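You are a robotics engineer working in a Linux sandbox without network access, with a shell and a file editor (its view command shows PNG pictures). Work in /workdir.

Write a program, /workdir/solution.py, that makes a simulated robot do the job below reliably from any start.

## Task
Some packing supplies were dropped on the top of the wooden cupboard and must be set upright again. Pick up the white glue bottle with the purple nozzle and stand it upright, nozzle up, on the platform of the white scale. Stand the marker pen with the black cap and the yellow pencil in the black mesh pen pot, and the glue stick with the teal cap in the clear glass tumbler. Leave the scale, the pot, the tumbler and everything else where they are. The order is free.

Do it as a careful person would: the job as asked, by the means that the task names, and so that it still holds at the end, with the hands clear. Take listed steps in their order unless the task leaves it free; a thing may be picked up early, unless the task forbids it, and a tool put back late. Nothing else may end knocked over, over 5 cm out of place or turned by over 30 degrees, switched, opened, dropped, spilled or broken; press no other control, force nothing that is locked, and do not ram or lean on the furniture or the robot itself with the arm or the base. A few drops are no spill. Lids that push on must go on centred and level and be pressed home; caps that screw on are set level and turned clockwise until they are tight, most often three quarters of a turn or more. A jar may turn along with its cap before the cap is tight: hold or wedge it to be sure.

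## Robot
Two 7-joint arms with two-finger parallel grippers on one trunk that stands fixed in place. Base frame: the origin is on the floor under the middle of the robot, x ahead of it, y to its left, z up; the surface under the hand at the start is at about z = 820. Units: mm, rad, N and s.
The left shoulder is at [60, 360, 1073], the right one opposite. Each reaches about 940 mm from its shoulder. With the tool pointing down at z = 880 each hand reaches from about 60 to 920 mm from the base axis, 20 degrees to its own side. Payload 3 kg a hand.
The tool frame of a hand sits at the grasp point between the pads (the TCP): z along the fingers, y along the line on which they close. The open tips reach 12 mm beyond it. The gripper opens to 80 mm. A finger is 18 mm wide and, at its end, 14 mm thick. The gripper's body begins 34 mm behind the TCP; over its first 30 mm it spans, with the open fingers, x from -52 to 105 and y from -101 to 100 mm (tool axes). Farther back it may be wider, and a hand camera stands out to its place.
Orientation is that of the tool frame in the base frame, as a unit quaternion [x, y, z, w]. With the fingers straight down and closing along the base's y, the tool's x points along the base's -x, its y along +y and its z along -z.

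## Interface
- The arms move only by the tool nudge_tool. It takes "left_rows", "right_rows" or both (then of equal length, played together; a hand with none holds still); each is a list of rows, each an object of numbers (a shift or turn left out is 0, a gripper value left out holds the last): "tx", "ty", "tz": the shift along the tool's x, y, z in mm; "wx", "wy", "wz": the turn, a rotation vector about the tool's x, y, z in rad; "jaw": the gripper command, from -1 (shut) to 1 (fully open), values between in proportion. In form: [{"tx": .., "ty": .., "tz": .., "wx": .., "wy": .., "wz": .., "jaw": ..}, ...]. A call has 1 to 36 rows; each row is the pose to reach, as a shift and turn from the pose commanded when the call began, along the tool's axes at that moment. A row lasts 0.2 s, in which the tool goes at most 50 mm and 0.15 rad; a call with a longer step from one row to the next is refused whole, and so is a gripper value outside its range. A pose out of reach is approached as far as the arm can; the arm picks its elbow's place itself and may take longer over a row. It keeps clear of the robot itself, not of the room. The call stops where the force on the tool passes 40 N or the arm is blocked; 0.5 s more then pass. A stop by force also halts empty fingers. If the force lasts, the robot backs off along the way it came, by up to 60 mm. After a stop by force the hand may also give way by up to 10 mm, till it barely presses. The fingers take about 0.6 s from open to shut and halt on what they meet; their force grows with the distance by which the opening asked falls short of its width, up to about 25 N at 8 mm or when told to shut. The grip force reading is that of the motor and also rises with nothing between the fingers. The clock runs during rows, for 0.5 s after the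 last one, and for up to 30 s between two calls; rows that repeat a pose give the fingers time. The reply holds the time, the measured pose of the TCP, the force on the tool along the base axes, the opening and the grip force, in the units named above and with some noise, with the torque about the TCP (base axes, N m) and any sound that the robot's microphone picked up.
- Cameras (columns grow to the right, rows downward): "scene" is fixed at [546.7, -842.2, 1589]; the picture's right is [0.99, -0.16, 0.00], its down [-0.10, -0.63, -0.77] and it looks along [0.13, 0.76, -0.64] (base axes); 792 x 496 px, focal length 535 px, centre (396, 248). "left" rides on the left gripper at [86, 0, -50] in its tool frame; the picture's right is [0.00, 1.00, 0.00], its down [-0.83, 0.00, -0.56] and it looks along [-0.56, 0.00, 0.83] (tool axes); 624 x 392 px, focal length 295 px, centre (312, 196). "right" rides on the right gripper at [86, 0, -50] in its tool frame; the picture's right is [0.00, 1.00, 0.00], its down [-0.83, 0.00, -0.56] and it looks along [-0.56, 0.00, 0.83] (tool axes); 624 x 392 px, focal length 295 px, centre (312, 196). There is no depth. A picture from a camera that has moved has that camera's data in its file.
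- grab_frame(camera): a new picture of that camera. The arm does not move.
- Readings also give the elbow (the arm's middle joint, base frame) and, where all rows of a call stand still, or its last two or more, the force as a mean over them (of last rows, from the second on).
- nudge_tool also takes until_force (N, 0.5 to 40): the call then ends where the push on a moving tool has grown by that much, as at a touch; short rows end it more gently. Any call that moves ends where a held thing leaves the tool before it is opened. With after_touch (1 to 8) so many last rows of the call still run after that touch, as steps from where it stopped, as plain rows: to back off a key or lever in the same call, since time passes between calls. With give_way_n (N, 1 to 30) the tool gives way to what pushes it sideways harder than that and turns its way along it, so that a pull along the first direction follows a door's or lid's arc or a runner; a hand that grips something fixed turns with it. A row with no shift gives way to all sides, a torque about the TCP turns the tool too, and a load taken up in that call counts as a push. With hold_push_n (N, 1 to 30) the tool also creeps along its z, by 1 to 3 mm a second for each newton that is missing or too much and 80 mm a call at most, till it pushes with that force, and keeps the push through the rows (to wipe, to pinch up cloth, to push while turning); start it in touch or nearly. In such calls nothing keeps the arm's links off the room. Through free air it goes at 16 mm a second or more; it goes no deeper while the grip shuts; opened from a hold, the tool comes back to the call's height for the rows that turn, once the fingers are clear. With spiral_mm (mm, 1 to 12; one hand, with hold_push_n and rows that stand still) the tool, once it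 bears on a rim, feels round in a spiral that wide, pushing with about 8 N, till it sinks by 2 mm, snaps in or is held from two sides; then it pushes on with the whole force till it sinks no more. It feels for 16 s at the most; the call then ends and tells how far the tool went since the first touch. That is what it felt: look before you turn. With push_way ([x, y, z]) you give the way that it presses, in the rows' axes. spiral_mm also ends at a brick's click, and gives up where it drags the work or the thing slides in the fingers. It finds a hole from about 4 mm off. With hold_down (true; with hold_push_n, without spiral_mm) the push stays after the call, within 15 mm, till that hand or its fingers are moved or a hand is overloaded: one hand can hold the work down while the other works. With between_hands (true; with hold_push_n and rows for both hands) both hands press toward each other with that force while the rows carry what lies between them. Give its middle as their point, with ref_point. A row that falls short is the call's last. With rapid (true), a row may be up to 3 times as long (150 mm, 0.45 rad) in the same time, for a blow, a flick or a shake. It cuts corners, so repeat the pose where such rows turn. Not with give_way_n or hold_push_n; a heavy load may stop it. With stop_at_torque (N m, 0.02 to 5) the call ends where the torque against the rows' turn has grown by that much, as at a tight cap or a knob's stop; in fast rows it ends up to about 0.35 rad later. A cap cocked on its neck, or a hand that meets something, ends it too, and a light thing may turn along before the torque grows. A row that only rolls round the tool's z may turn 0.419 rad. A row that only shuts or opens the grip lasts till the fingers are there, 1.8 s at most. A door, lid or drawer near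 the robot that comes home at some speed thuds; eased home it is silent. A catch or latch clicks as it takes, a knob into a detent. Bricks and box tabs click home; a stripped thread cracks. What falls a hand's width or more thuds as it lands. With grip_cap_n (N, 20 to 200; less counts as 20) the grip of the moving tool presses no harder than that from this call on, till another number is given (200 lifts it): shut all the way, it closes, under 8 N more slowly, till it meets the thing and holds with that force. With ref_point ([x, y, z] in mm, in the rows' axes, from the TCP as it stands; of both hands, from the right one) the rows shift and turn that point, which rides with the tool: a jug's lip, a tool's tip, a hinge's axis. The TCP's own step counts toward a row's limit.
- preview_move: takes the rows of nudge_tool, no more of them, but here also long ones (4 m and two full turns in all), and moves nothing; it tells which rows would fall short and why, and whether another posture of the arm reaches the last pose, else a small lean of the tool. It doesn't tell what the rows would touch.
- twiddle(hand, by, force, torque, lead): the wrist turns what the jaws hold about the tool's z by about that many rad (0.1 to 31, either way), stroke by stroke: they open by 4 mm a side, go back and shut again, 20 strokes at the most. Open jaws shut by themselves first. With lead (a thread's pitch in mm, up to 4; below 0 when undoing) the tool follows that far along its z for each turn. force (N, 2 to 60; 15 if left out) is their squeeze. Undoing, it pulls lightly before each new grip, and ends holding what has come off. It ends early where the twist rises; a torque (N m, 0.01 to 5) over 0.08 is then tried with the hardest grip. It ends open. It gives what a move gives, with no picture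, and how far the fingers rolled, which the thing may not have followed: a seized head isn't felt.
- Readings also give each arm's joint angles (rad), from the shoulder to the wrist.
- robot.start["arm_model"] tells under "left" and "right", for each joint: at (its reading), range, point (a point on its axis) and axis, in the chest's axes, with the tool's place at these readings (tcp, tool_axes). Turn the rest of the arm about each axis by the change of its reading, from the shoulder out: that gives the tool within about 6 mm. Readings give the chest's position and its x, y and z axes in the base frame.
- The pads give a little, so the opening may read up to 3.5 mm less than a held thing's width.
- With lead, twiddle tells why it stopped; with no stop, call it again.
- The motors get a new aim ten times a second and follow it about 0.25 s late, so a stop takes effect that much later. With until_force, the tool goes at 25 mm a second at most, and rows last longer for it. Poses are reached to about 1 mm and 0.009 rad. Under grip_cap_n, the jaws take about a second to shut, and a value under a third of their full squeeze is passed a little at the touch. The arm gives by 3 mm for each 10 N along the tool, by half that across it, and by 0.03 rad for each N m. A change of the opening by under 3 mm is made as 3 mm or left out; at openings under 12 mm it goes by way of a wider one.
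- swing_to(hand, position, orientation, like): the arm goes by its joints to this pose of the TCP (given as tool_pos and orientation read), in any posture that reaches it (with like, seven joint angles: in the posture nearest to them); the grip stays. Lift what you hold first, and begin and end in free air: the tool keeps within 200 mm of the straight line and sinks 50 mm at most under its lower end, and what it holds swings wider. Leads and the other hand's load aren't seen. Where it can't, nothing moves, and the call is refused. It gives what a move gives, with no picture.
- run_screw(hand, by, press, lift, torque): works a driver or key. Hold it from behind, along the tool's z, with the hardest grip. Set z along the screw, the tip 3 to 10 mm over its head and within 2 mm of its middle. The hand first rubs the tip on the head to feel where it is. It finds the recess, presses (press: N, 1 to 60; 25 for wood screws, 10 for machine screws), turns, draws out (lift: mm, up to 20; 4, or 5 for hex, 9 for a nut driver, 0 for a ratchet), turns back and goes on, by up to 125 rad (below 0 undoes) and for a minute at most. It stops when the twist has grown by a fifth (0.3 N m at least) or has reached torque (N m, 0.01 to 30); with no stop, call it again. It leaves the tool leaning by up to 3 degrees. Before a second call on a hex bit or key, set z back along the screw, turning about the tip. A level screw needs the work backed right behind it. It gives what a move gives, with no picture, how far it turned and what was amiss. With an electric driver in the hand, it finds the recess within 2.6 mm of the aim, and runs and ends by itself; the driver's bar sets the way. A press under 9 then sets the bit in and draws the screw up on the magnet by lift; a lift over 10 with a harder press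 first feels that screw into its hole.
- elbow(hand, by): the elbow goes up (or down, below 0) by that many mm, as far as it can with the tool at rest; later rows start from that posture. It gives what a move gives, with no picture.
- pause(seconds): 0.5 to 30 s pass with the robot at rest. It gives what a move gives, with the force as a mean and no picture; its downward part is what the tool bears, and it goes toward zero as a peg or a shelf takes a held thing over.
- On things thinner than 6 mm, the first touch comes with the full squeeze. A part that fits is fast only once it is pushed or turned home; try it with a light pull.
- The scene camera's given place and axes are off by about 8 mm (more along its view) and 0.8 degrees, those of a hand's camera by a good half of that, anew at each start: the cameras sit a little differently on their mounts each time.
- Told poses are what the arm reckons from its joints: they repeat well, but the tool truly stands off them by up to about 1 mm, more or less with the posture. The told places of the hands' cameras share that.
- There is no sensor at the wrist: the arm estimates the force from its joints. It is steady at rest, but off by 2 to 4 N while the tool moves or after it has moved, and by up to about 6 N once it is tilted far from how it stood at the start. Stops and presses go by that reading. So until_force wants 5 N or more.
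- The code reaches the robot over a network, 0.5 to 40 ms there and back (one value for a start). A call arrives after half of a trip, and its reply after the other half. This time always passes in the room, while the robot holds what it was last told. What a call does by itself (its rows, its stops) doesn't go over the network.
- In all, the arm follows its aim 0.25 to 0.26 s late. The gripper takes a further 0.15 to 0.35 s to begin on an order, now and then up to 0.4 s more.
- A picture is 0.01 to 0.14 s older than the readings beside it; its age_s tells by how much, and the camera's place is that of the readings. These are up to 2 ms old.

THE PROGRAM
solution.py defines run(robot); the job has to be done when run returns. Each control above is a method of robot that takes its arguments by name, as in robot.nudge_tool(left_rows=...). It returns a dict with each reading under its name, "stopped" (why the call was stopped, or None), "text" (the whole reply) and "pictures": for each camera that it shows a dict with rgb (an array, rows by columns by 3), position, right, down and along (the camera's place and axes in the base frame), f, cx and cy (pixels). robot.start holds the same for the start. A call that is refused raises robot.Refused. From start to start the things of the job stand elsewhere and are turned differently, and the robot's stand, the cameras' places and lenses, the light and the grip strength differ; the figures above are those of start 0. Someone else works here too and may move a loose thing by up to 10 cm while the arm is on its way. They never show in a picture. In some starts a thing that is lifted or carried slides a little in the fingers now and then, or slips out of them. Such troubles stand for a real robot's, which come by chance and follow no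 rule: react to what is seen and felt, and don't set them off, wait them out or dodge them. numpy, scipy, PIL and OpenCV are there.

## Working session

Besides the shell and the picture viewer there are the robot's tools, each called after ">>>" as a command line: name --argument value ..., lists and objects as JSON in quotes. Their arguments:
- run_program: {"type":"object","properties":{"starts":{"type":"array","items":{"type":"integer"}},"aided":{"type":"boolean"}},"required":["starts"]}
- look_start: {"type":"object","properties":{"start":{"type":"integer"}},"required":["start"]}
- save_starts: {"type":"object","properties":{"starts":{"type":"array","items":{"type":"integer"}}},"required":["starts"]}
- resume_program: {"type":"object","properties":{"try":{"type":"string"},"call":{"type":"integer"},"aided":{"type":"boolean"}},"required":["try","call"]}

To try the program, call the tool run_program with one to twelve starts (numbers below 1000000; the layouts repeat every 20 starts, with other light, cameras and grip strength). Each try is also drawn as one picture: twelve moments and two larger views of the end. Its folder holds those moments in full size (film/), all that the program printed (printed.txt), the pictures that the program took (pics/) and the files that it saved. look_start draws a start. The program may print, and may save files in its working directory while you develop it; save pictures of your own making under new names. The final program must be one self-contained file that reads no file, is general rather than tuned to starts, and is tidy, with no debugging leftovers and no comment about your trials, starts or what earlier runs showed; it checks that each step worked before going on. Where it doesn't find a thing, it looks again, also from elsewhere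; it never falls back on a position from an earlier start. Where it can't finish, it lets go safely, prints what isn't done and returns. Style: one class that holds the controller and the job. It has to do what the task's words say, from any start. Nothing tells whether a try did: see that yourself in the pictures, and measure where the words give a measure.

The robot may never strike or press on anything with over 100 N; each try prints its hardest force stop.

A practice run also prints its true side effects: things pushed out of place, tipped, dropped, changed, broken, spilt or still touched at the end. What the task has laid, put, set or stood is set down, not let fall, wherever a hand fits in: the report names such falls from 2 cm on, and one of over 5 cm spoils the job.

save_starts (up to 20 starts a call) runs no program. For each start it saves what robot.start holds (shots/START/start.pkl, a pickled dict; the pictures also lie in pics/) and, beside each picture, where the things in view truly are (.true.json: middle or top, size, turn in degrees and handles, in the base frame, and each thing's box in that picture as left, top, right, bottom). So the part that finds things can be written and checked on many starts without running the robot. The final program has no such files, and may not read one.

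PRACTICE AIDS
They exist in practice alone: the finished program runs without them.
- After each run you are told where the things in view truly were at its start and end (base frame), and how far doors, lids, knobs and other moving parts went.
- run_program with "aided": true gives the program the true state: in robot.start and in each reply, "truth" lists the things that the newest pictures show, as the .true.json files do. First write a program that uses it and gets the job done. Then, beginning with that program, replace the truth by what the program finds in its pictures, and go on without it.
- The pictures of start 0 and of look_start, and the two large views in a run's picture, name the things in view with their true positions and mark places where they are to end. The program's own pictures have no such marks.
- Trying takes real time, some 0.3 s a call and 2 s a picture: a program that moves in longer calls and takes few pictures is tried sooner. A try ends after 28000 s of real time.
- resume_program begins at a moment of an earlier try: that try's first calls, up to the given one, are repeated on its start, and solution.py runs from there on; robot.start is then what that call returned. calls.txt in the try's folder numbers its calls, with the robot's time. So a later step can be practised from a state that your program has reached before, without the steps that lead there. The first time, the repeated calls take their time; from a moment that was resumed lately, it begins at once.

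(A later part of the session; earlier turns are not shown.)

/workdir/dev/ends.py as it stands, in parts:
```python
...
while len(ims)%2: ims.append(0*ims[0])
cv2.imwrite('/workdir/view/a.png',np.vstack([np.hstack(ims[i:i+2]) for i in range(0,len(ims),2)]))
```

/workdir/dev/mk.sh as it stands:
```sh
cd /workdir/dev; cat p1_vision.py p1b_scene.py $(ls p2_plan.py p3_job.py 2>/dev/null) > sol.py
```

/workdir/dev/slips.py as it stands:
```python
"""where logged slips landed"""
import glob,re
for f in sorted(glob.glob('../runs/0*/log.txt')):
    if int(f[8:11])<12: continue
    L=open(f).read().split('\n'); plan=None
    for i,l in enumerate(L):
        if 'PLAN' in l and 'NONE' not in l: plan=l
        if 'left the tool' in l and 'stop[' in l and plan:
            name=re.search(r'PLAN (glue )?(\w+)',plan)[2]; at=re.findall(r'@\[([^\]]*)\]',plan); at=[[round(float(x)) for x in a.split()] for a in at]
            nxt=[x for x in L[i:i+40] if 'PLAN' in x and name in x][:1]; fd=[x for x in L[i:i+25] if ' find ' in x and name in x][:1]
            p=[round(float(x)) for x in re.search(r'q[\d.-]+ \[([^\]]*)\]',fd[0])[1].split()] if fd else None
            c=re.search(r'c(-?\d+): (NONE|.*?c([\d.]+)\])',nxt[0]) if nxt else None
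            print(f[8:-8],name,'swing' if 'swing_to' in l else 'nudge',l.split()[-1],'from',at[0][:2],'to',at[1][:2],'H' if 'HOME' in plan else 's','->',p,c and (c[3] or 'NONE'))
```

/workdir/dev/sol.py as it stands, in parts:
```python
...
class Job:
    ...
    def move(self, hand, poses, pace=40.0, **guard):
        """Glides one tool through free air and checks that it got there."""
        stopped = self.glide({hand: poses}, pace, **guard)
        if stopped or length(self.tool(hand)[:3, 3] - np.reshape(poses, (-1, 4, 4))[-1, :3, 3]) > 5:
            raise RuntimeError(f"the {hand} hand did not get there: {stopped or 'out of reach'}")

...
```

```bash
cd /workdir/dev; sed -i "s/{stopped or 'out of reach'}/{stopped or 'it fell short'}/" p3_job.py; sh mk.sh; awk 'length>120' sol.py; diff bak/sol_023.py sol.py; grep -c "^class " sol.py; grep -n "open(\|truth\|pickle\|debug\|np.load\|imread" sol.py; python -m pyflakes sol.py 2>&1 | head; OMP_NUM_THREADS=1 timeout 200 python fake.py L2 && cp sol.py bak/sol_028.py && cp sol.py ../solution.py; cmp sol.py ../solution.py && echo installed
```

```text
1293,1294c1293,1294
< def spare_poses(world, name):
<     """Groups of poses on the free part of the top where a thing can wait for another grasp, and their costs."""
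---
> def spare_poses(world, name, shunned=()):
>     """Groups of poses on the free part of the top, away from shunned places, where a thing can wait; their costs."""
1298a1299,1300
>     for place in shunned:
>         merit[length(spots - place) < 180] = -np.inf
1322a1325,1339
> def takings(world, hand, name):
>     """The ways in which a hand can take a thing from where it is."""
>     return options_for(world, hand, name, rolled(SHAPES[name], world.poses[name])[None], GRASPS[name], tries=6)
> 
> 
> def moves_aside(world, name, takes, spare, bias):
>     """The moves that bring a thing, taken in one of these ways, to one of these spare poses."""
>     plans = []
>     for hand in HANDS:
>         taken, grasps, costs = cheapest(name, takes[hand])
>         puts = options_for(world, hand, name, spare, grasps, SETTING, costs + bias, 2)
>         plans += [Record(name=name, cost=put.cost, take=taken[g], home=False, put=put) for (_, g), put in puts.items()]
>     return plans
> 
> 
1326c1343
<     present, takes, ends, plans = rolled(SHAPES[name], world.poses[name]), {}, {}, []
---
>     takes, ends, plans = {hand: takings(world, hand, name) for hand in HANDS}, {}, []
1328d1344
<         takes[hand] = options_for(world, hand, name, present[None], GRASPS[name], tries=6)
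1332c1348
<         plans += [Record(cost=put.cost, take=taken[g], home=True, put=put) for (_, g), put in puts.items()]
---
>         plans += [Record(name=name, cost=put.cost, take=taken[g], home=True, put=put) for (_, g), put in puts.items()]
1341,1345c1357
<         for hand in HANDS:
<             taken, grasps, costs = cheapest(name, takes[hand])
<             puts = options_for(world, hand, name, spare, grasps, SETTING, costs + waiting + onward[:, None, None], 2)
<             plans += [Record(cost=put.cost + DETOUR / 2, take=taken[g], home=False, put=put)
<                       for (_, g), put in puts.items()]
---
>         plans += moves_aside(world, name, takes, spare, waiting + onward[:, None, None] + DETOUR / 2)
1348a1361,1374
> def plan_clearing(world, name):
>     """A move that sets aside another thing of the job which is in the way of this one, or None."""
>     ends = np.array([world.poses[end][:3, 3] for end in (name, HOMES[name])])
>     apart = {other: length(world.poses[other][:3, 3] - ends).min() for other in SHAPES if other in world.poses}
>     cleared = world
>     for other in sorted((other for other in apart if other != name and apart[other] < 250), key=apart.get):
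>         cleared = without(cleared, other)
>         if plan_move(cleared, name):
>             takes = {hand: takings(world, hand, other) for hand in HANDS}
>             plans = moves_aside(world, other, takes, *spare_poses(world, other, ends))
>             return min(plans, key=lambda plan: plan.cost, default=None)
>     return None
> 
> 
1437c1463
<             raise RuntimeError(f"the {hand} hand did not get there: {stopped or 'out of reach'}")
---
>             raise RuntimeError(f"the {hand} hand did not get there: {stopped or 'it fell short'}")
1751c1777,1778
<         rests = lowest(SHAPES[name], pose) < floor_under(self.world, pose) + (25 if touched and by_touch else 9)
---
>         seated = resting(SHAPES[name], pose, floor_under(self.world, pose))
>         rests = pose[2, 3] - seated[2, 3] < (40 if touched and by_touch else 9)
1753c1780
<         return rests and true and (not home or is_home(self.world, name, pose))
---
>         return rests and true and (not home or is_home(self.world, name, seated))
1813,1822c1840,1852
<         """The next move for a thing. Where room is short it looks closer, and then makes do with less margin."""
<         for caution in CAUTIONS:
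<             self.world.caution = caution
<             plan = plan_move(self.world, name)
<             if (plan is None or plan.take.cost > CRAMPED) and self.inspect(self.world.poses[name][:3, 3]):
<                 plan = plan_move(self.world, name)
<             if plan is None and self.inspect(self.world.poses[HOMES[name]][:3, 3]):
<                 plan = plan_move(self.world, name)
<             if plan:
<                 return plan
---
>         """The next move toward getting a thing home, or None.
> 
>         Where room is short it looks closer, then makes do with less margin, and at last clears the way."""
>         for planner in (plan_move, plan_clearing):
>             for caution in CAUTIONS:
>                 self.world.caution = caution
>                 plan = planner(self.world, name)
>                 if (plan is None or plan.take.cost > CRAMPED) and self.inspect(self.world.poses[name][:3, 3]):
>                     plan = planner(self.world, name)
>                 if plan is None and self.inspect(self.world.poses[HOMES[name]][:3, 3]):
>                     plan = planner(self.world, name)
>                 if plan:
>                     return plan
1827c1857
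<         misses = 0
---
>         misses, moving = 0, name
1831c1861
<                 for needed in (HOMES[name], name):
---
>                 for needed in (HOMES[name], name, moving):
1839c1869,1870
<                 misses = 0 if self.take(name, plan.take, misses > 1) else misses + 1
---
>                 moving = plan.name
>                 misses = 0 if self.take(moving, plan.take, misses > 1) else misses + 1
1845c1876
<                 print(f"Trouble with the {name}: {trouble}.")
---
>                 print(f"Trouble with the {moving}: {trouble}.")
1
python3.13: No module named pyflakes
L2 ok 82s  stick:l3s |  stick:r2H | bottle:r14s | bottle:l3H | marker:l3s | marker:r3H | pencil:r3H
installed
```

>>> run_program --starts '[292,293,294,295,296,297,298,299,300,302,303,306]'

```text
start 292: the program ran to its end; ended at 480 s after 264 calls; force stops 0; side effects: none; picture: runs/028_start292/film.png
truly, at the start (base frame, mm): craft glue bottle middle [734.0, -424.0, 906.0], turned -9.0 degrees; kitchen scale pan top [714.0, 250.0, 838.0], turned -90.0 degrees; glue stick middle [666.0, 460.0, 868.0], turned -99.0 degrees; tumbler middle [727.0, -361.0, 866.0], turned 134.0 degrees; pencil middle [717.0, -10.0, 824.0], turned 0.0 degrees; pen pot middle [865.0, -187.0, 869.0], turned 76.0 degrees; marker pen middle [562.0, 471.0, 829.0], turned -105.0 degrees; kitchen scale tare button middle [610.0, 195.0, 839.0], slid to -0.0 (shut 0.0, open 2.0); kitchen scale middle [696.0, 250.0, 829.0], turned -90.0 degrees; dispatch card middle [626.0, -140.0, 821.0], turned -85.0 degrees
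truly, at the end (base frame, mm): craft glue bottle middle [715.0, 252.0, 925.0], turned 21.0 degrees; kitchen scale pan top [714.0, 250.0, 838.0], turned -90.0 degrees; glue stick middle [728.0, -361.0, 880.0], turned 158.0 degrees; tumbler middle [727.0, -360.0, 866.0], turned 133.0 degrees; pencil middle [881.0, -179.0, 896.0], turned -123.0 degrees; pen pot middle [865.0, -187.0, 869.0], turned 76.0 degrees; marker pen middle [873.0, -171.0, 890.0], turned 68.0 degrees; ball of twine middle [719.0, -524.0, 855.0], turned 0.0 degrees; desk fan vanes middle [801.0, 720.0, 1085.0], turned to 0.0 degrees (shut 0.0, open 180.0); lid middle [876.0, -510.0, 1030.0], turned 0.0 degrees; kitchen scale tare button middle [610.0, 195.0, 839.0], slid to -0.0 (shut 0.0, open 2.0)
truly, parts that move: kitchen scale tare button slides from 0 (shut) to 2 (open) mm: -0 at the start, -0 to -0 on the way, -0 at the end; desk fan vanes turns from 0 (shut) to 180 (open) degrees: 0 at the start, 0 to 0 on the way, 0 at the end; desk fan speed dial turns from 0 (shut) to 120 (open) degrees: 0 at the start, 0 to 0 on the way, 0 at the end; top packing cupboard drawer slides from 0 (shut) to 348 (open) mm: 0 at the start, 0 to 0 on the way, 0 at the end

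start 293: the program ran to its end; ended at 603 s after 320 calls; force stops 0; side effects: none; picture: runs/028_start293/film.png
truly, at the start (base frame, mm): craft glue bottle middle [716.0, -456.0, 841.0], turned 10.0 degrees; kitchen scale pan top [714.0, 150.0, 838.0], turned -90.0 degrees; glue stick middle [582.0, 446.0, 868.0], turned -73.0 degrees; tumbler middle [767.0, -402.0, 866.0], turned -112.0 degrees; pencil middle [717.0, -110.0, 824.0], turned 0.0 degrees; pen pot middle [940.0, -332.0, 869.0], turned -40.0 degrees; marker pen middle [612.0, 387.0, 829.0], turned -164.0 degrees; kitchen scale tare button middle [610.0, 95.0, 839.0], slid to -0.0 (shut 0.0, open 2.0); kitchen scale middle [696.0, 150.0, 829.0], turned -90.0 degrees; dispatch card middle [626.0, -240.0, 821.0], turned -85.0 degrees; dispatch card middle [616.0, -80.0, 821.0], turned -90.0 degrees; rubber stamp middle [776.0, -50.0, 859.0], turned -90.0 degrees; tape dispenser middle [906.0, 330.0, 856.0], turned -90.0 degrees; desk fan vanes middle [801.0, 620.0, 1085.0], turned to 0.0 degrees (shut 0.0, open 180.0)
truly, at the end (base frame, mm): craft glue bottle middle [713.0, 148.0, 925.0], turned -27.0 degrees; kitchen scale pan top [714.0, 150.0, 838.0], turned -90.0 degrees; glue stick middle [767.0, -404.0, 880.0], turned -107.0 degrees; tumbler middle [767.0, -402.0, 866.0], turned -112.0 degrees; pencil middle [942.0, -352.0, 897.0], turned 134.0 degrees; pen pot middle [940.0, -332.0, 869.0], turned -40.0 degrees; marker pen middle [954.0, -342.0, 890.0], turned -32.0 degrees; desk fan vanes middle [801.0, 620.0, 1085.0], turned to 0.0 degrees (shut 0.0, open 180.0); ball of twine middle [719.0, -624.0, 855.0], turned 0.0 degrees; lid middle [876.0, -610.0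, 1030.0], turned 0.0 degrees; dispatch card middle [626.0, -240.0, 821.0], turned -85.0 degrees
truly, parts that move: kitchen scale tare button slides from 0 (shut) to 2 (open) mm: -0 at the start, -0 to -0 on the way, -0 at the end; desk fan vanes turns from 0 (shut) to 180 (open) degrees: 0 at the start, 0 to 0 on the way, 0 at the end; desk fan speed dial turns from 0 (shut) to 120 (open) degrees: 0 at the start, 0 to 0 on the way, 0 at the end; right packing cupboard door turns from 0 (shut) to 108 (open) degrees: 0 at the start, 0 to 0 on the way, 0 at the end
Trouble with the pencil: the pencil slipped out of the fingers.

start 294: the program ran to its end; ended at 847 s after 432 calls; force stops 0; side effects: none; picture: runs/028_start294/film.png
truly, at the start (base frame, mm): craft glue bottle middle [718.0, -359.0, 841.0], turned 2.0 degrees; kitchen scale pan top [714.0, 250.0, 838.0], turned -90.0 degrees; glue stick middle [966.0, 374.0, 868.0], turned 57.0 degrees; tumbler middle [789.0, -321.0, 866.0], turned -15.0 degrees; pencil middle [717.0, -10.0, 824.0], turned 0.0 degrees; pen pot middle [820.0, -192.0, 869.0], turned 64.0 degrees; marker pen middle [620.0, 507.0, 829.0], turned 142.0 degrees; dispatch card middle [626.0, -140.0, 821.0], turned -85.0 degrees; kitchen scale tare button middle [610.0, 195.0, 839.0], slid to -0.0 (shut 0.0, open 2.0); kitchen scale middle [696.0, 250.0, 829.0], turned -90.0 degrees; dispatch card middle [616.0, 20.0, 821.0], turned -90.0 degrees; lid middle [876.0, -510.0, 1030.0], turned 0.0 degrees; ink pad middle [826.0, -70.0, 828.0], turned -90.0 degrees
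truly, at the end (base frame, mm): craft glue bottle middle [712.0, 250.0, 925.0], turned -29.0 degrees; kitchen scale pan top [714.0, 250.0, 838.0], turned -90.0 degrees; glue stick middle [910.0, 111.0, 833.0], turned -2.0 degrees; tumbler middle [830.0, -362.0, 866.0], turned -15.0 degrees; pencil middle [827.0, -209.0, 895.0], turned 141.0 degrees; pen pot middle [820.0, -192.0, 869.0], turned 64.0 degrees; marker pen middle [827.0, -194.0, 885.0], turned -36.0 degrees; ball of twine middle [719.0, -524.0, 855.0], turned 0.0 degrees; desk fan vanes middle [801.0, 720.0, 1085.0], turned to 0.0 degrees (shut 0.0, open 180.0); lid middle [876.0, -510.0, 1030.0], turned 0.0 degrees; kitchen scale tare button middle [610.0, 195.0, 839.0], slid to -0.0 (shut 0.0, open 2.0)
truly, parts that move: kitchen scale tare button slides from 0 (shut) to 2 (open) mm: -0 at the start, -0 to -0 on the way, -0 at the end; desk fan vanes turns from 0 (shut) to 180 (open) degrees: 0 at the start, 0 to 0 on the way, 0 at the end; desk fan speed dial turns from 0 (shut) to 120 (open) degrees: 0 at the start, 0 to 0 on the way, 0 at the end; top packing cupboard drawer slides from 0 (shut) to 348 (open) mm: 0 at the start, 0 to 0 on the way, 0 at the end; right packing cupboard door turns from 0 (shut) to 108 (open) degrees: 0 at the start, 0 to 0 on the way, 0 at the end; left packing cupboard door turns from 0 (shut) to 108 (open) degrees: 0 at the start, 0 to 0 on the way, 0 at the end
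Trouble with the glue stick: the glue stick slipped out of the fingers.
Trouble with the glue bottle: the right hand did not get there: stopped in row 4 (right hand): the force on the tool changed by as much as was asked; the commanded pose now lies on the row's line, as far along as the tool got.
Trouble with the pencil: the pencil slipped out of the fingers.
Trouble with the pencil: the pencil does not come to rest.
Not done: the glue stick is not in its place at the tumbler.

start 295: the program ran to its end; ended at 488 s after 268 calls; force stops 0; side effects: none; picture: runs/028_start295/film.png
truly, at the start (base frame, mm): craft glue bottle middle [718.0, -459.0, 841.0], turned 2.0 degrees; kitchen scale pan top [714.0, 150.0, 838.0], turned -90.0 degrees; glue stick middle [844.0, 225.0, 868.0], turned -97.0 degrees; tumbler middle [777.0, -417.0, 866.0], turned -79.0 degrees; pencil middle [717.0, -110.0, 824.0], turned 0.0 degrees; pen pot middle [939.0, -397.0, 869.0], turned -173.0 degrees; marker pen middle [608.0, 566.0, 829.0], turned -158.0 degrees; kitchen scale tare button middle [610.0, 95.0, 839.0], slid to -0.0 (shut 0.0, open 2.0); kitchen scale middle [696.0, 150.0, 829.0], turned -90.0 degrees; dispatch card middle [626.0, -240.0, 821.0], turned -85.0 degrees; dispatch card middle [616.0, -80.0, 821.0], turned -90.0 degrees; rubber stamp middle [776.0, -50.0, 859.0], turned -90.0 degrees
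truly, at the end (base frame, mm): craft glue bottle middle [711.0, 149.0, 925.0], turned -15.0 degrees; kitchen scale pan top [714.0, 150.0, 838.0], turned -90.0 degrees; glue stick middle [777.0, -418.0, 880.0], turned 170.0 degrees; tumbler middle [777.0, -417.0, 866.0], turned -79.0 degrees; pencil middle [946.0, -413.0, 895.0], turned 143.0 degrees; pen pot middle [939.0, -397.0, 869.0], turned -173.0 degrees; marker pen middle [954.0, -405.0, 890.0], turned -22.0 degrees; desk fan vanes middle [801.0, 620.0, 1085.0], turned to 0.0 degrees (shut 0.0, open 180.0); ball of twine middle [719.0, -624.0, 855.0], turned 0.0 degrees; lid middle [876.0, -610.0, 1030.0], turned 0.0 degrees; dispatch card middle [626.0, -240.0, 821.0], turned -85.0 degrees
truly, parts that move: kitchen scale tare button slides from 0 (shut) to 2 (open) mm: -0 at the start, -0 to -0 on the way, -0 at the end; desk fan vanes turns from 0 (shut) to 180 (open) degrees: 0 at the start, 0 to 0 on the way, 0 at the end; desk fan speed dial turns from 0 (shut) to 120 (open) degrees: 0 at the start, 0 to 0 on the way, 0 at the end; left packing cupboard door turns from 0 (shut) to 108 (open) degrees: 0 at the start, 0 to 0 on the way, 0 at the end; top packing cupboard drawer slides from 0 (shut) to 348 (open) mm: 0 at the start, 0 to 0 on the way, 0 at the end

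start 296: the program ran to its end; ended at 727 s after 366 calls; force stops 0; side effects: none; picture: runs/028_start296/film.png
truly, at the start (base frame, mm): craft glue bottle middle [718.0, -559.0, 841.0], turned 2.0 degrees; kitchen scale pan top [714.0, 50.0, 838.0], turned -90.0 degrees; glue stick middle [965.0, 288.0, 868.0], turned -107.0 degrees; tumbler middle [627.0, -542.0, 866.0], turned 91.0 degrees; pencil middle [717.0, -210.0, 824.0], turned 0.0 degrees; pen pot middle [780.0, -475.0, 869.0], turned 73.0 degrees; marker pen middle [642.0, 348.0, 829.0], turned 65.0 degrees; dispatch card middle [626.0, -340.0, 821.0], turned -85.0 degrees; dispatch card middle [616.0, -180.0, 821.0], turned -90.0 degrees; kitchen scale tare button middle [610.0, -5.0, 839.0], slid to -0.0 (shut 0.0, open 2.0); kitchen scale middle [696.0, 50.0, 829.0], turned -90.0 degrees
truly, at the end (base frame, mm): craft glue bottle middle [714.0, 48.0, 925.0], turned -3.0 degrees; kitchen scale pan top [714.0, 50.0, 838.0], turned -90.0 degrees; glue stick middle [912.0, 139.0, 833.0], turned -88.0 degrees; tumbler middle [627.0, -542.0, 866.0], turned 91.0 degrees; pencil middle [781.0, -457.0, 895.0], turned -122.0 degrees; pen pot middle [781.0, -475.0, 869.0], turned 73.0 degrees; marker pen middle [792.0, -472.0, 888.0], turned -32.0 degrees; desk fan vanes middle [801.0, 520.0, 1085.0], turned to 0.0 degrees (shut 0.0, open 180.0); dispatch card middle [626.0, -340.0, 821.0], turned -85.0 degrees; desk fan speed dial middle [773.0, 513.0, 867.0], turned to 0.0 degrees (shut 0.0, open 120.0); desk fan middle [841.0, 531.0, 1019.0], turned -75.0 degrees
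truly, parts that move: kitchen scale tare button slides from 0 (shut) to 2 (open) mm: -0 at the start, -0 to -0 on the way, -0 at the end; desk fan vanes turns from 0 (shut) to 180 (open) degrees: 0 at the start, 0 to 0 on the way, 0 at the end; desk fan speed dial turns from 0 (shut) to 120 (open) degrees: 0 at the start, 0 to 0 on the way, 0 at the end; top packing cupboard drawer slides from 0 (shut) to 348 (open) mm: 0 at the start, 0 to 0 on the way, 0 at the end
Trouble with the glue stick: the glue stick slipped out of the fingers.
Trouble with the marker: the marker slipped out of the fingers.
Trouble with the marker: the marker slipped out of the fingers.
Trouble with the marker: the marker slipped out of the fingers.
Not done: the glue stick is not in its place at the tumbler.

start 297: the program ran to its end; ended at 416 s after 229 calls; force stops 0; side effects: none; picture: runs/028_start297/film.png
truly, at the start (base frame, mm): craft glue bottle middle [718.0, -359.0, 841.0], turned 2.0 degrees; kitchen scale pan top [714.0, 250.0, 838.0], turned -90.0 degrees; glue stick middle [897.0, 284.0, 868.0], turned -34.0 degrees; tumbler middle [953.0, -340.0, 866.0], turned -135.0 degrees; pencil middle [717.0, -10.0, 824.0], turned 0.0 degrees; pen pot middle [633.0, -256.0, 869.0], turned 164.0 degrees; marker pen middle [658.0, 489.0, 829.0], turned 129.0 degrees; kitchen scale tare button middle [610.0, 195.0, 839.0], slid to -0.0 (shut 0.0, open 2.0); kitchen scale middle [696.0, 250.0, 829.0], turned -90.0 degrees; lid middle [876.0, -510.0, 1030.0], turned 0.0 degrees; dispatch card middle [616.0, 20.0, 821.0], turned -90.0 degrees; dispatch card middle [626.0, -140.0, 821.0], turned -85.0 degrees; rubber stamp middle [776.0, 50.0,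 859.0], turned -90.0 degrees
truly, at the end (base frame, mm): craft glue bottle middle [715.0, 248.0, 925.0], turned -82.0 degrees; kitchen scale pan top [714.0, 250.0, 838.0], turned -90.0 degrees; glue stick middle [954.0, -340.0, 880.0], turned 146.0 degrees; tumbler middle [953.0, -340.0, 866.0], turned -135.0 degrees; pencil middle [640.0, -272.0, 896.0], turned 83.0 degrees; pen pot middle [633.0, -256.0, 869.0], turned 165.0 degrees; marker pen middle [627.0, -271.0, 890.0], turned -102.0 degrees; ball of twine middle [719.0, -524.0, 855.0], turned 0.0 degrees; desk fan vanes middle [801.0, 720.0, 1085.0], turned to 0.0 degrees (shut 0.0, open 180.0); lid middle [876.0, -510.0, 1030.0], turned 0.0 degrees; kitchen scale tare button middle [610.0, 195.0, 839.0], slid to -0.0 (shut 0.0, open 2.0)
truly, parts that move: kitchen scale tare button slides from 0 (shut) to 2 (open) mm: -0 at the start, -0 to -0 on the way, -0 at the end; desk fan vanes turns from 0 (shut) to 180 (open) degrees: 0 at the start, 0 to 0 on the way, 0 at the end; desk fan speed dial turns from 0 (shut) to 120 (open) degrees: 0 at the start, 0 to 0 on the way, 0 at the end; right packing cupboard door turns from 0 (shut) to 108 (open) degrees: 0 at the start, 0 to 0 on the way, 0 at the end; top packing cupboard drawer slides from 0 (shut) to 348 (open) mm: 0 at the start, 0 to 0 on the way, 0 at the end

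start 298: the program ran to its end; ended at 505 s after 285 calls; force stops 0; side effects: none; picture: runs/028_start298/film.png
truly, at the start (base frame, mm): craft glue bottle middle [718.0, -359.0, 841.0], turned 2.0 degrees; kitchen scale pan top [714.0, 250.0, 838.0], turned -90.0 degrees; glue stick middle [635.0, 545.0, 868.0], turned 39.0 degrees; tumbler middle [922.0, -388.0, 866.0], turned 125.0 degrees; pencil middle [717.0, -10.0, 824.0], turned 0.0 degrees; pen pot middle [883.0, -213.0, 869.0], turned -88.0 degrees; marker pen middle [655.0, 419.0, 829.0], turned -150.0 degrees; kitchen scale tare button middle [610.0, 195.0, 839.0], slid to -0.0 (shut 0.0, open 2.0); kitchen scale middle [696.0, 250.0, 829.0], turned -90.0 degrees; lid middle [876.0, -510.0, 1030.0], turned 0.0 degrees; rubber stamp middle [776.0, 50.0, 859.0], turned -90.0 degrees; dispatch card middle [616.0, 20.0, 821.0], turned -90.0 degrees; dispatch card middle [626.0, -140.0, 821.0], turned -85.0 degrees; sponge middle [920.0, 220.0, 836.0]
truly, at the end (base frame, mm): craft glue bottle middle [712.0, 251.0, 925.0], turned -83.0 degrees; kitchen scale pan top [714.0, 250.0, 838.0], turned -90.0 degrees; glue stick middle [920.0, -387.0, 880.0], turned 174.0 degrees; tumbler middle [922.0, -388.0, 866.0], turned 126.0 degrees; pencil middle [899.0, -220.0, 895.0], turned 130.0 degrees; pen pot middle [884.0, -213.0, 869.0], turned -89.0 degrees; marker pen middle [884.0, -224.0, 887.0], turned -48.0 degrees; ball of twine middle [719.0, -524.0, 855.0], turned 0.0 degrees; desk fan vanes middle [801.0, 720.0, 1085.0], turned to 0.0 degrees (shut 0.0, open 180.0); lid middle [876.0, -510.0, 1030.0], turned 0.0 degrees; kitchen scale tare button middle [610.0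, 195.0, 839.0], slid to -0.0 (shut 0.0, open 2.0)
truly, parts that move: kitchen scale tare button slides from 0 (shut) to 2 (open) mm: -0 at the start, -0 to -0 on the way, -0 at the end; desk fan vanes turns from 0 (shut) to 180 (open) degrees: 0 at the start, 0 to 0 on the way, 0 at the end; desk fan speed dial turns from 0 (shut) to 120 (open) degrees: 0 at the start, 0 to 0 on the way, 0 at the end; right packing cupboard door turns from 0 (shut) to 108 (open) degrees: 0 at the start, 0 to 0 on the way, 0 at the end; top packing cupboard drawer slides from 0 (shut) to 348 (open) mm: 0 at the start, 0 to 0 on the way, 0 at the end
Trouble with the marker: the marker slipped out of the fingers.

start 299: the program ran to its end; ended at 563 s after 297 calls; force stops 0; side effects: none; picture: runs/028_start299/film.png
truly, at the start (base frame, mm): craft glue bottle middle [840.0, -356.0, 841.0], turned -17.0 degrees; kitchen scale pan top [814.0, 250.0, 838.0], turned -90.0 degrees; glue stick middle [662.0, 453.0, 868.0], turned -74.0 degrees; tumbler middle [773.0, -307.0, 866.0], turned -77.0 degrees; pencil middle [817.0, -10.0, 824.0], turned 0.0 degrees; pen pot middle [920.0, -253.0, 869.0], turned 93.0 degrees; marker pen middle [768.0, 454.0, 829.0], turned 77.0 degrees; kitchen scale tare button middle [710.0, 195.0, 839.0], slid to -0.0 (shut 0.0, open 2.0); dispatch card middle [726.0, -140.0, 821.0], turned -85.0 degrees; kitchen scale middle [796.0, 250.0, 829.0], turned -90.0 degrees; dispatch card middle [716.0, 20.0, 821.0], turned -90.0 degrees
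truly, at the end (base frame, mm): craft glue bottle middle [813.0, 251.0, 925.0], turned -25.0 degrees; kitchen scale pan top [814.0, 250.0, 838.0], turned -90.0 degrees; glue stick middle [774.0, -308.0, 880.0], turned -79.0 degrees; tumbler middle [773.0, -307.0, 866.0], turned -77.0 degrees; pencil middle [931.0, -243.0, 895.0], turned -144.0 degrees; pen pot middle [920.0, -253.0, 869.0], turned 93.0 degrees; marker pen middle [904.0, -243.0, 891.0], turned -35.0 degrees
truly, parts that move: kitchen scale tare button slides from 0 (shut) to 2 (open) mm: -0 at the start, -0 to -0 on the way, -0 at the end; desk fan vanes turns from 0 (shut) to 180 (open) degrees: 0 at the start, 0 to 0 on the way, 0 at the end; desk fan speed dial turns from 0 (shut) to 120 (open) degrees: 0 at the start, 0 to 0 on the way, 0 at the end; top packing cupboard drawer slides from 0 (shut) to 348 (open) mm: 0 at the start, 0 to 0 on the way, 0 at the end
Trouble with the glue bottle: the glue bottle slipped out of the fingers.
Trouble with the marker: the marker slipped out of the fingers.

start 300: the program ran to its end; ended at 505 s after 284 calls; force stops 0; side effects: none; picture: runs/028_start300/film.png
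truly, at the start (base frame, mm): craft glue bottle middle [706.0, -343.0, 841.0], turned 11.0 degrees; kitchen scale pan top [714.0, 250.0, 838.0], turned -90.0 degrees; glue stick middle [795.0, 545.0, 868.0], turned 78.0 degrees; tumbler middle [779.0, -358.0, 866.0], turned -104.0 degrees; pencil middle [717.0, -10.0, 824.0], turned 0.0 degrees; pen pot middle [852.0, -245.0, 869.0], turned 160.0 degrees; marker pen middle [780.0, 466.0, 829.0], turned 178.0 degrees; dispatch card middle [626.0, -140.0, 821.0], turned -85.0 degrees; kitchen scale tare button middle [610.0, 195.0, 839.0], slid to -0.0 (shut 0.0, open 2.0); ball of twine middle [719.0, -524.0, 855.0], turned 0.0 degrees; kitchen scale middle [696.0, 250.0, 829.0], turned -90.0 degrees; dispatch card middle [616.0, 20.0, 821.0], turned -90.0 degrees
truly, at the end (base frame, mm): craft glue bottle middle [714.0, 251.0, 925.0], turned -70.0 degrees; kitchen scale pan top [714.0, 250.0, 838.0], turned -90.0 degrees; glue stick middle [779.0, -359.0, 880.0], turned -90.0 degrees; tumbler middle [779.0, -358.0, 866.0], turned -104.0 degrees; pencil middle [863.0, -262.0, 897.0], turned 165.0 degrees; pen pot middle [852.0, -245.0, 869.0], turned 160.0 degrees; marker pen middle [858.0, -244.0, 886.0], turned -23.0 degrees; ball of twine middle [719.0, -524.0, 855.0], turned 0.0 degrees; desk fan vanes middle [801.0, 720.0, 1085.0], turned to 0.0 degrees (shut 0.0, open 180.0); lid middle [876.0, -510.0, 1030.0], turned 0.0 degrees; kitchen scale tare button middle [610.0, 195.0, 839.0], slid to -0.0 (shut 0.0, open 2.0)
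truly, parts that move: kitchen scale tare button slides from 0 (shut) to 2 (open) mm: -0 at the start, -0 to -0 on the way, -0 at the end; desk fan vanes turns from 0 (shut) to 180 (open) degrees: 0 at the start, 0 to 0 on the way, 0 at the end; desk fan speed dial turns from 0 (shut) to 120 (open) degrees: 0 at the start, 0 to 0 on the way, 0 at the end; top packing cupboard drawer slides from 0 (shut) to 348 (open) mm: 0 at the start, 0 to 0 on the way, 0 at the end

start 302: the program ran to its end; ended at 555 s after 303 calls; force stops 0; side effects: none; picture: runs/028_start302/film.png
truly, at the start (base frame, mm): craft glue bottle middle [643.0, -387.0, 841.0], turned -174.0 degrees; kitchen scale pan top [714.0, 250.0, 838.0], turned -90.0 degrees; glue stick middle [729.0, 509.0, 868.0], turned -143.0 degrees; tumbler middle [757.0, -384.0, 866.0], turned 131.0 degrees; pencil middle [717.0, -10.0, 824.0], turned 0.0 degrees; pen pot middle [782.0, -211.0, 869.0], turned -11.0 degrees; marker pen middle [642.0, 478.0, 829.0], turned 49.0 degrees; kitchen scale tare button middle [610.0, 195.0, 839.0], slid to -0.0 (shut 0.0, open 2.0); kitchen scale middle [696.0, 250.0, 829.0], turned -90.0 degrees; dispatch card middle [626.0, -140.0, 821.0], turned -85.0 degrees; lid middle [876.0, -510.0, 1030.0], turned 0.0 degrees; dispatch card middle [616.0, 20.0, 821.0], turned -90.0 degrees
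truly, at the end (base frame, mm): craft glue bottle middle [713.0, 249.0, 925.0], turned 158.0 degrees; kitchen scale pan top [714.0, 250.0, 838.0], turned -90.0 degrees; glue stick middle [756.0, -383.0, 880.0], turned 55.0 degrees; tumbler middle [757.0, -384.0, 866.0], turned 131.0 degrees; pencil middle [801.0, -206.0, 896.0], turned -126.0 degrees; pen pot middle [782.0, -211.0, 869.0], turned -11.0 degrees; marker pen middle [792.0, -198.0, 890.0], turned 53.0 degrees; ball of twine middle [719.0, -524.0, 855.0], turned 0.0 degrees; desk fan vanes middle [801.0, 720.0, 1085.0], turned to 0.0 degrees (shut 0.0, open 180.0); lid middle [876.0, -510.0, 1030.0], turned 0.0 degrees; kitchen scale tare button middle [610.0, 195.0, 839.0], slid to -0.0 (shut 0.0, open 2.0)
truly, parts that move: kitchen scale tare button slides from 0 (shut) to 2 (open) mm: -0 at the start, -0 to -0 on the way, -0 at the end; desk fan vanes turns from 0 (shut) to 180 (open) degrees: 0 at the start, 0 to 0 on the way, 0 at the end; desk fan speed dial turns from 0 (shut) to 120 (open) degrees: 0 at the start, 0 to 0 on the way, 0 at the end; top packing cupboard drawer slides from 0 (shut) to 348 (open) mm: 0 at the start, 0 to 0 on the way, 0 at the end

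start 303: the program ran to its end; ended at 713 s after 407 calls; force stops 0; side effects: card was pushed out of place; picture: runs/028_start303/film.png
truly, at the start (base frame, mm): craft glue bottle middle [818.0, -259.0, 841.0], turned 2.0 degrees; kitchen scale pan top [814.0, 350.0, 838.0], turned -90.0 degrees; glue stick middle [902.0, 507.0, 868.0], turned -60.0 degrees; tumbler middle [960.0, -265.0, 866.0], turned -60.0 degrees; pencil middle [817.0, 90.0, 824.0], turned 0.0 degrees; pen pot middle [862.0, -153.0, 869.0], turned 86.0 degrees; marker pen middle [700.0, 511.0, 829.0], turned 27.0 degrees; kitchen scale tare button middle [710.0, 295.0, 839.0], slid to -0.0 (shut 0.0, open 2.0); dispatch card middle [726.0, -40.0, 821.0], turned -85.0 degrees; kitchen scale middle [796.0, 350.0, 829.0], turned -90.0 degrees; dispatch card middle [716.0, 120.0, 821.0], turned -90.0 degrees; ball of twine middle [819.0, -424.0, 855.0], turned 0.0 degrees
truly, at the end (base frame, mm): craft glue bottle middle [814.0, 352.0, 925.0], turned -27.0 degrees; kitchen scale pan top [814.0, 350.0, 838.0], turned -90.0 degrees; glue stick middle [961.0, -264.0, 880.0], turned -102.0 degrees; tumbler middle [960.0, -265.0, 866.0], turned -60.0 degrees; pencil middle [876.0, -142.0, 895.0], turned -110.0 degrees; pen pot middle [862.0, -153.0, 869.0], turned 87.0 degrees; marker pen middle [866.0, -139.0, 890.0], turned 73.0 degrees; kitchen scale tare button middle [710.0, 295.0, 839.0], slid to -0.0 (shut 0.0, open 2.0)
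truly, parts that move: kitchen scale tare button slides from 0 (shut) to 2 (open) mm: -0 at the start, -0 to -0 on the way, -0 at the end; desk fan vanes turns from 0 (shut) to 180 (open) degrees: 0 at the start, 0 to 0 on the way, 0 at the end; desk fan speed dial turns from 0 (shut) to 120 (open) degrees: 0 at the start, 0 to 0 on the way, 0 at the end; top packing cupboard drawer slides from 0 (shut) to 348 (open) mm: 0 at the start, 0 to 0 on the way, 0 at the end; right packing cupboard door turns from 0 (shut) to 108 (open) degrees: 0 at the start, 0 to 0 on the way, 0 at the end
Trouble with the glue bottle: the left hand did not get there: stopped in row 5 (left hand): the held thing left the tool; the commanded pose is now the measured one.
Trouble with the glue bottle: the glue bottle slipped out of the fingers.
Trouble with the glue bottle: the glue bottle slipped out of the fingers.

start 306: the program ran to its end; ended at 529 s after 298 calls; force stops 0; side effects: none; picture: runs/028_start306/film.png
truly, at the start (base frame, mm): craft glue bottle middle [705.0, -348.0, 841.0], turned 8.0 degrees; kitchen scale pan top [714.0, 250.0, 838.0], turned -90.0 degrees; glue stick middle [617.0, 594.0, 868.0], turned 161.0 degrees; tumbler middle [928.0, -392.0, 866.0], turned 132.0 degrees; pencil middle [717.0, -10.0, 824.0], turned 0.0 degrees; pen pot middle [797.0, -382.0, 869.0], turned -75.0 degrees; marker pen middle [762.0, 425.0, 829.0], turned 109.0 degrees; kitchen scale tare button middle [610.0, 195.0, 839.0], slid to -0.0 (shut 0.0, open 2.0); kitchen scale middle [696.0, 250.0, 829.0], turned -90.0 degrees; dispatch card middle [626.0, -140.0, 821.0], turned -85.0 degrees
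truly, at the end (base frame, mm): craft glue bottle middle [714.0, 252.0, 925.0], turned -11.0 degrees; kitchen scale pan top [714.0, 250.0, 838.0], turned -90.0 degrees; glue stick middle [927.0, -393.0, 880.0], turned 87.0 degrees; tumbler middle [928.0, -392.0, 866.0], turned 132.0 degrees; pencil middle [810.0, -368.0, 896.0], turned -172.0 degrees; pen pot middle [797.0, -382.0, 869.0], turned -75.0 degrees; marker pen middle [812.0, -382.0, 889.0], turned 5.0 degrees; ball of twine middle [719.0, -524.0, 855.0], turned 0.0 degrees; desk fan vanes middle [801.0, 720.0, 1085.0], turned to 0.0 degrees (shut 0.0, open 180.0); lid middle [876.0, -510.0, 1030.0], turned 0.0 degrees; kitchen scale tare button middle [610.0, 195.0, 839.0], slid to -0.0 (shut 0.0, open 2.0)
truly, parts that move: kitchen scale tare button slides from 0 (shut) to 2 (open) mm: -0 at the start, -0 to -0 on the way, -0 at the end; desk fan vanes turns from 0 (shut) to 180 (open) degrees: 0 at the start, 0 to 0 on the way, 0 at the end; desk fan speed dial turns from 0 (shut) to 120 (open) degrees: 0 at the start, 0 to 0 on the way, 0 at the end; right packing cupboard door turns from 0 (shut) to 108 (open) degrees: 0 at the start, 0 to 0 on the way, 0 at the end; top packing cupboard drawer slides from 0 (shut) to 348 (open) mm: 0 at the start, 0 to 0 on the way, 0 at the end
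```

```bash
cd /workdir/dev
cat sh.py | head -30; cat lib.py | head -30; ls ../runs/028_start294/film ../runs/028_start294/pics | head -30
```

```text
import cv2,numpy as np,os,sys
def sheet(d,ids,out,n=3,sc=.66):
    d='/workdir/runs/'+d+'/pics/'; ims=[]
    for f in sorted(os.listdir(d)):
        if f.endswith('png') and int(f[:3]) in ids:
            im=cv2.resize(cv2.imread(d+f),None,fx=sc,fy=sc,interpolation=cv2.INTER_AREA); cv2.putText(im,f[:-4],(5,20),0,.6,(0,255,255),2); ims.append(im)
    while len(ims)%n: ims.append(ims[0]*0)
    cv2.imwrite('/workdir/view/'+out+'.png',np.vstack([np.hstack(ims[i:i+n]) for i in range(0,len(ims),n)]))
if __name__=='__main__': sheet(sys.argv[1],[int(a) for a in sys.argv[2].split(',')],sys.argv[3])
import numpy as np, pickle, math
from scipy.spatial.transform import Rotation as Rot
def unit(v):
    v=np.asarray(v,float); return v/np.linalg.norm(v,axis=-1,keepdims=True)
def rv(v): return Rot.from_rotvec(v).as_matrix()
DOWN=np.diag([-1.,1,-1])
def orient(yaw=0,tilt=0,tdir=0):
    """tool down, spun by yaw about base z, then leaned so the fingers point toward azimuth tdir (deg)"""
    y,t,d=np.radians([yaw,tilt,tdir])
    return rv(t*np.array([np.sin(d),-np.cos(d),0]))@rv([0,0,y])@DOWN
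def frame(z,x):
    z=unit(z); x=np.asarray(x,float); x=unit(x-z*(x@z)); return np.stack([x,np.cross(z,x),z],1)
class Kin:
    def __init__(s,m,chest):
        s.at=np.array(m['at']); s.lo,s.hi=np.array(m['range']).T
        s.pt=np.array(m['point'])+chest; s.ax=unit(m['axis']); s.tcp=np.array(m['tcp'])+chest
        s.R=Rot.from_matrix(np.array(m['tool_axes']).T).as_matrix()
        s.K=np.array([np.cross(np.eye(3),a) for a in s.ax]); s.K2=s.K@s.K
    def fk(s,q):
        q=np.atleast_2d(q); n=len(q); d=q-s.at
        R=np.tile(np.eye(3),(n,1,1)); t=np.zeros((n,3)); P=np.empty((n,7,3)); A=np.empty((n,7,3))
        for j in range(7):
            P[:,j]=R@s.pt[j]+t; A[:,j]=R@s.ax[j]
            R=R@(np.eye(3)+np.sin(d[:,j])[:,None,None]*s.K[j]+(1-np.cos(d[:,j]))[:,None,None]*s.K2[j])
            t=P[:,j]-R@s.pt[j]
        return R@s.tcp+t,R@s.R,P,A
class Bot:
    def __init__(s,robot):
        s.r=robot; s.st=dict(robot.start); s.log=[]
        s.kin={h:Kin(robot.start['arm_model'][h],np.array(robot.start['chest position'])) for h in('left','right')}
../runs/028_start294/film:
00_0s.png
01_28s.png
02_82s.png
03_107s.png
04_137s.png
05_174s.png
06_284s.png
07_359s.png
08_450s.png
09_556s.png
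10_689s.png
11_847s.png

../runs/028_start294/pics:
000_left.json
000_left.png
000_right.json
000_right.png
000_scene.json
000_scene.png
003_left.json
003_left.png
004_right.json
004_right.png
008_left.json
008_left.png
009_right.json
009_right.png
012_left.json
```

View /workdir/runs/028_start294/film.png

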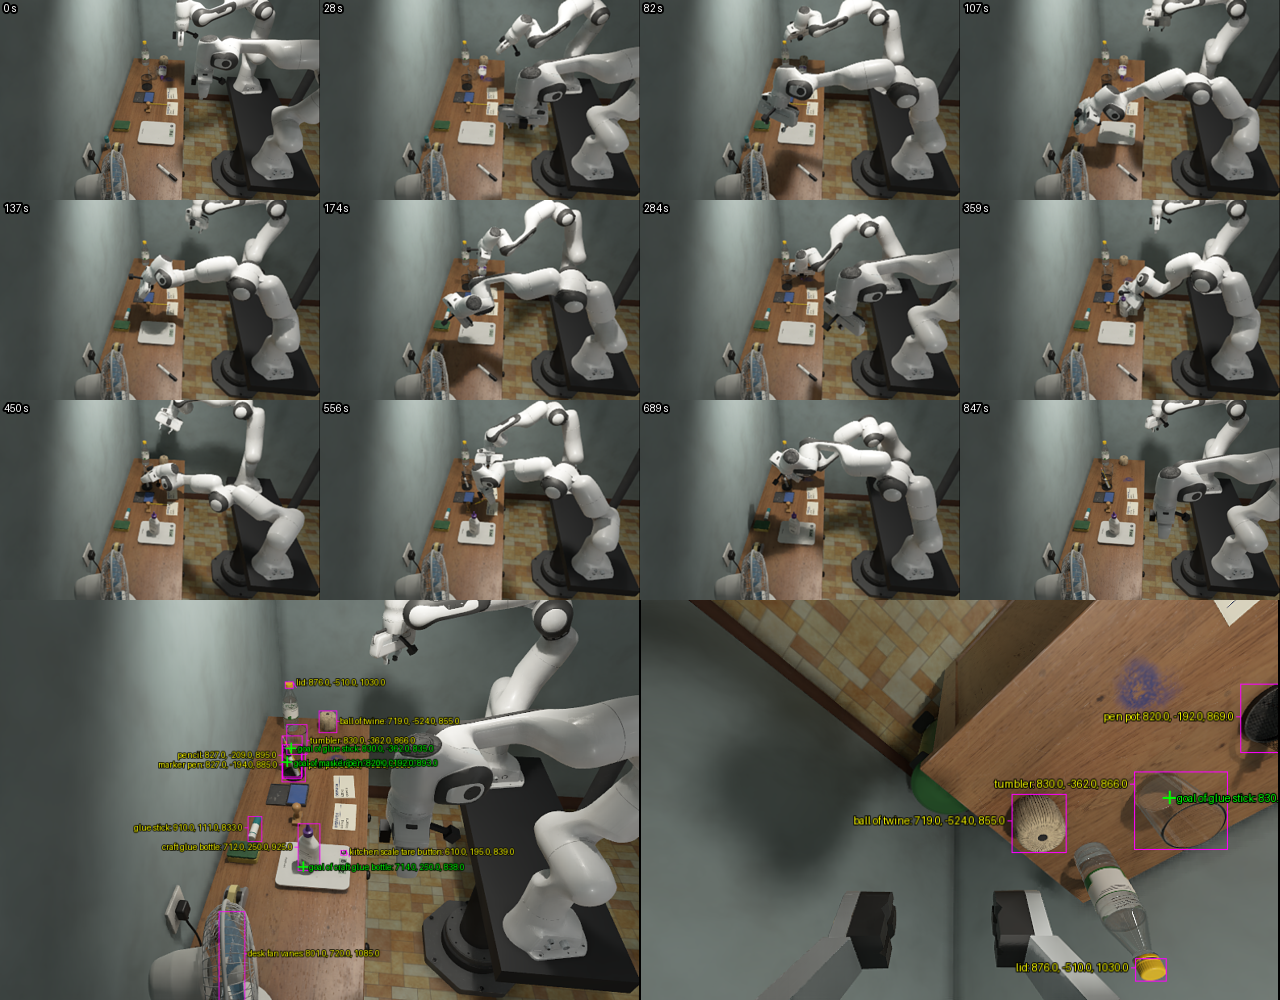

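View /workdir/runs/028_start303/film.png

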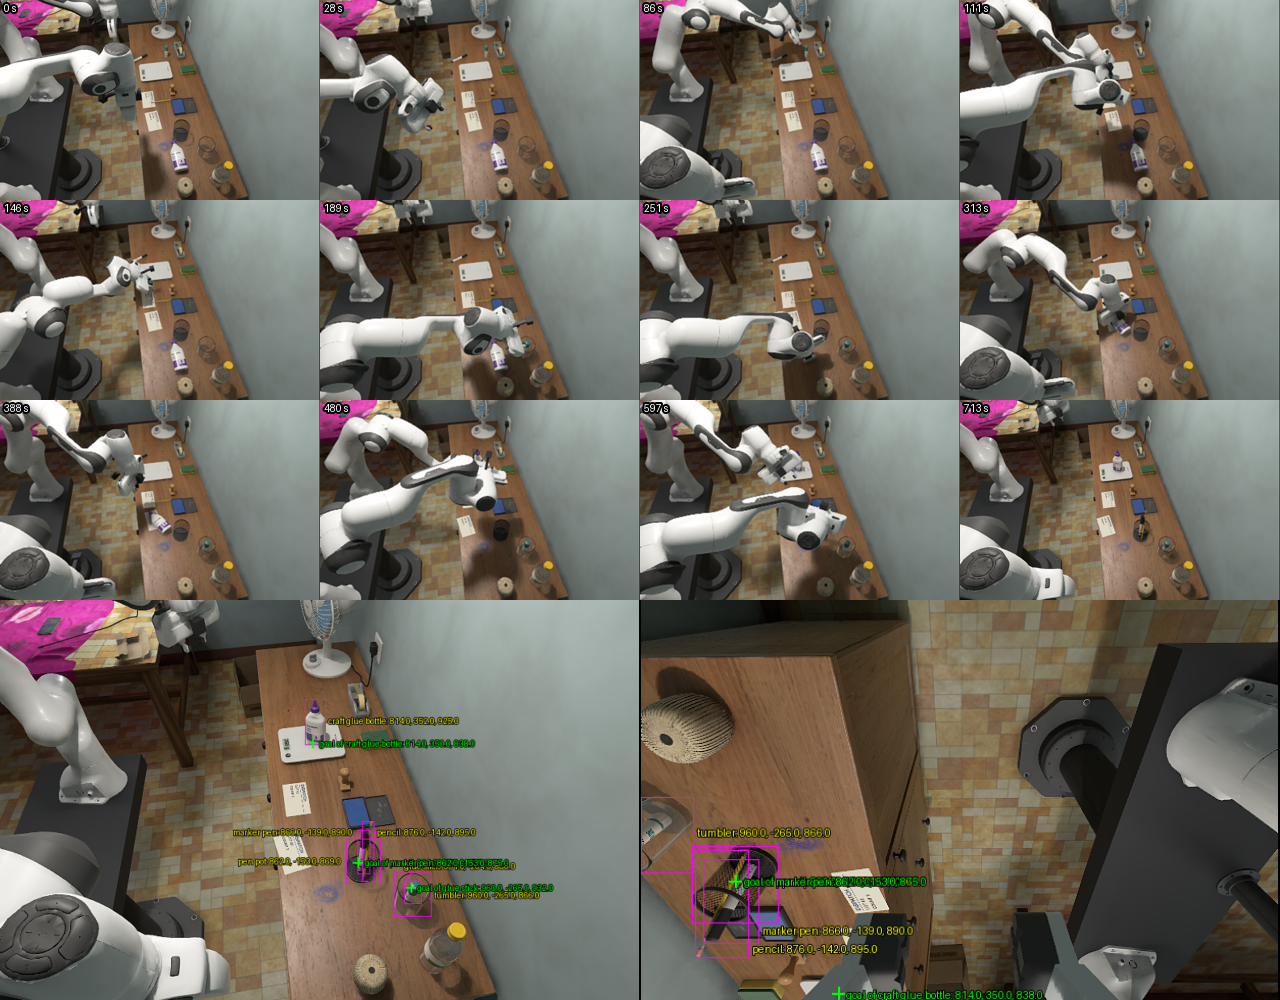

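```bash
cd /workdir/dev; cat > /tmp/c.py <<'EOF'
import cv2,glob,numpy as np,json
fs=sorted(glob.glob('/workdir/runs/028_start294/film/*.png')); ims=[]
for f in fs[4:10]:
    im=cv2.imread(f); h,w=im.shape[:2]; c=im[int(.22*h):int(.55*h),int(.38*w):int(.64*w)]; c=cv2.resize(c,(400,317)); cv2.putText(c,f.split('/')[-1],(5,20),0,.6,(0,255,255),2); ims.append(c)
cv2.imwrite('/workdir/view/a.png',np.vstack([np.hstack(ims[:3]),np.hstack(ims[3:])]))
for s in (294,296):
    print(s); T={int(l.split()[0]):l.split()[1] for l in open(f'/workdir/runs/028_start{s}/calls.txt') if l.split()[0].isdigit()}
    print(' '.join(f"{l.split()[0]}{l.split()[3][0]}@{l.split()[1]}" for l in list(open(f'/workdir/runs/028_start{s}/calls.txt'))[40:72]))
EOF
python /tmp/c.py; python slips.py | awk '{x=$6; gsub(/[\[,]/,"",x); if (x+0>800) print}' | cut -c1-130
```

```text
294
41n@81.8 42s@84.5 43s@88.3 44p@89.3 45g@89.3 46n@91.5 47n@95.0 48p@96.0 49g@96.0 50n@97.9 51n@99.4 52n@100.9 53n@106.9 54s@108.4 55s@111.2 56s@113.2 57p@114.2 58g@114.2 59s@116.0 60s@118.9 61p@119.9 62g@119.9 63s@123.6 64s@125.5 65p@126.5 66g@126.5 67s@132.1 68s@136.7 69p@137.7 70g@137.7 71s@140.8 72s@144.3
296
41p@49.4 42g@49.5 43s@81.3 44p@82.4 45g@82.4 46s@84.7 47p@85.7 48g@85.7 49s@87.0 50p@88.1 51g@88.1 52s@90.6 53p@91.7 54g@91.7 55n@97.8 56s@100.2 57s@102.4 58p@103.4 59g@103.4 60n@105.5 61n@108.8 62p@109.8 63g@109.8 64n@111.7 65n@113.5 66n@115.0 67n@121.2 68s@123.3 69s@124.6 70s@126.5 71s@128.7 72s@131.8
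012_start43 stick nudge z952.2 from [900, 506] to [806, -60] s -> [896, 504, 869] 2.3
012_start47 stick nudge z953.4 from [898, 551] to [696, 180] s -> [862, 556, 869] 4.5
014_start59 stick nudge z951.3 from [804, 21] to [772, -307] H -> [803, 21, 870] 3.7
018_start143 stick nudge z944.6 from [806, -61] to [964, -265] H -> [804, -60, 869] 3.9
```

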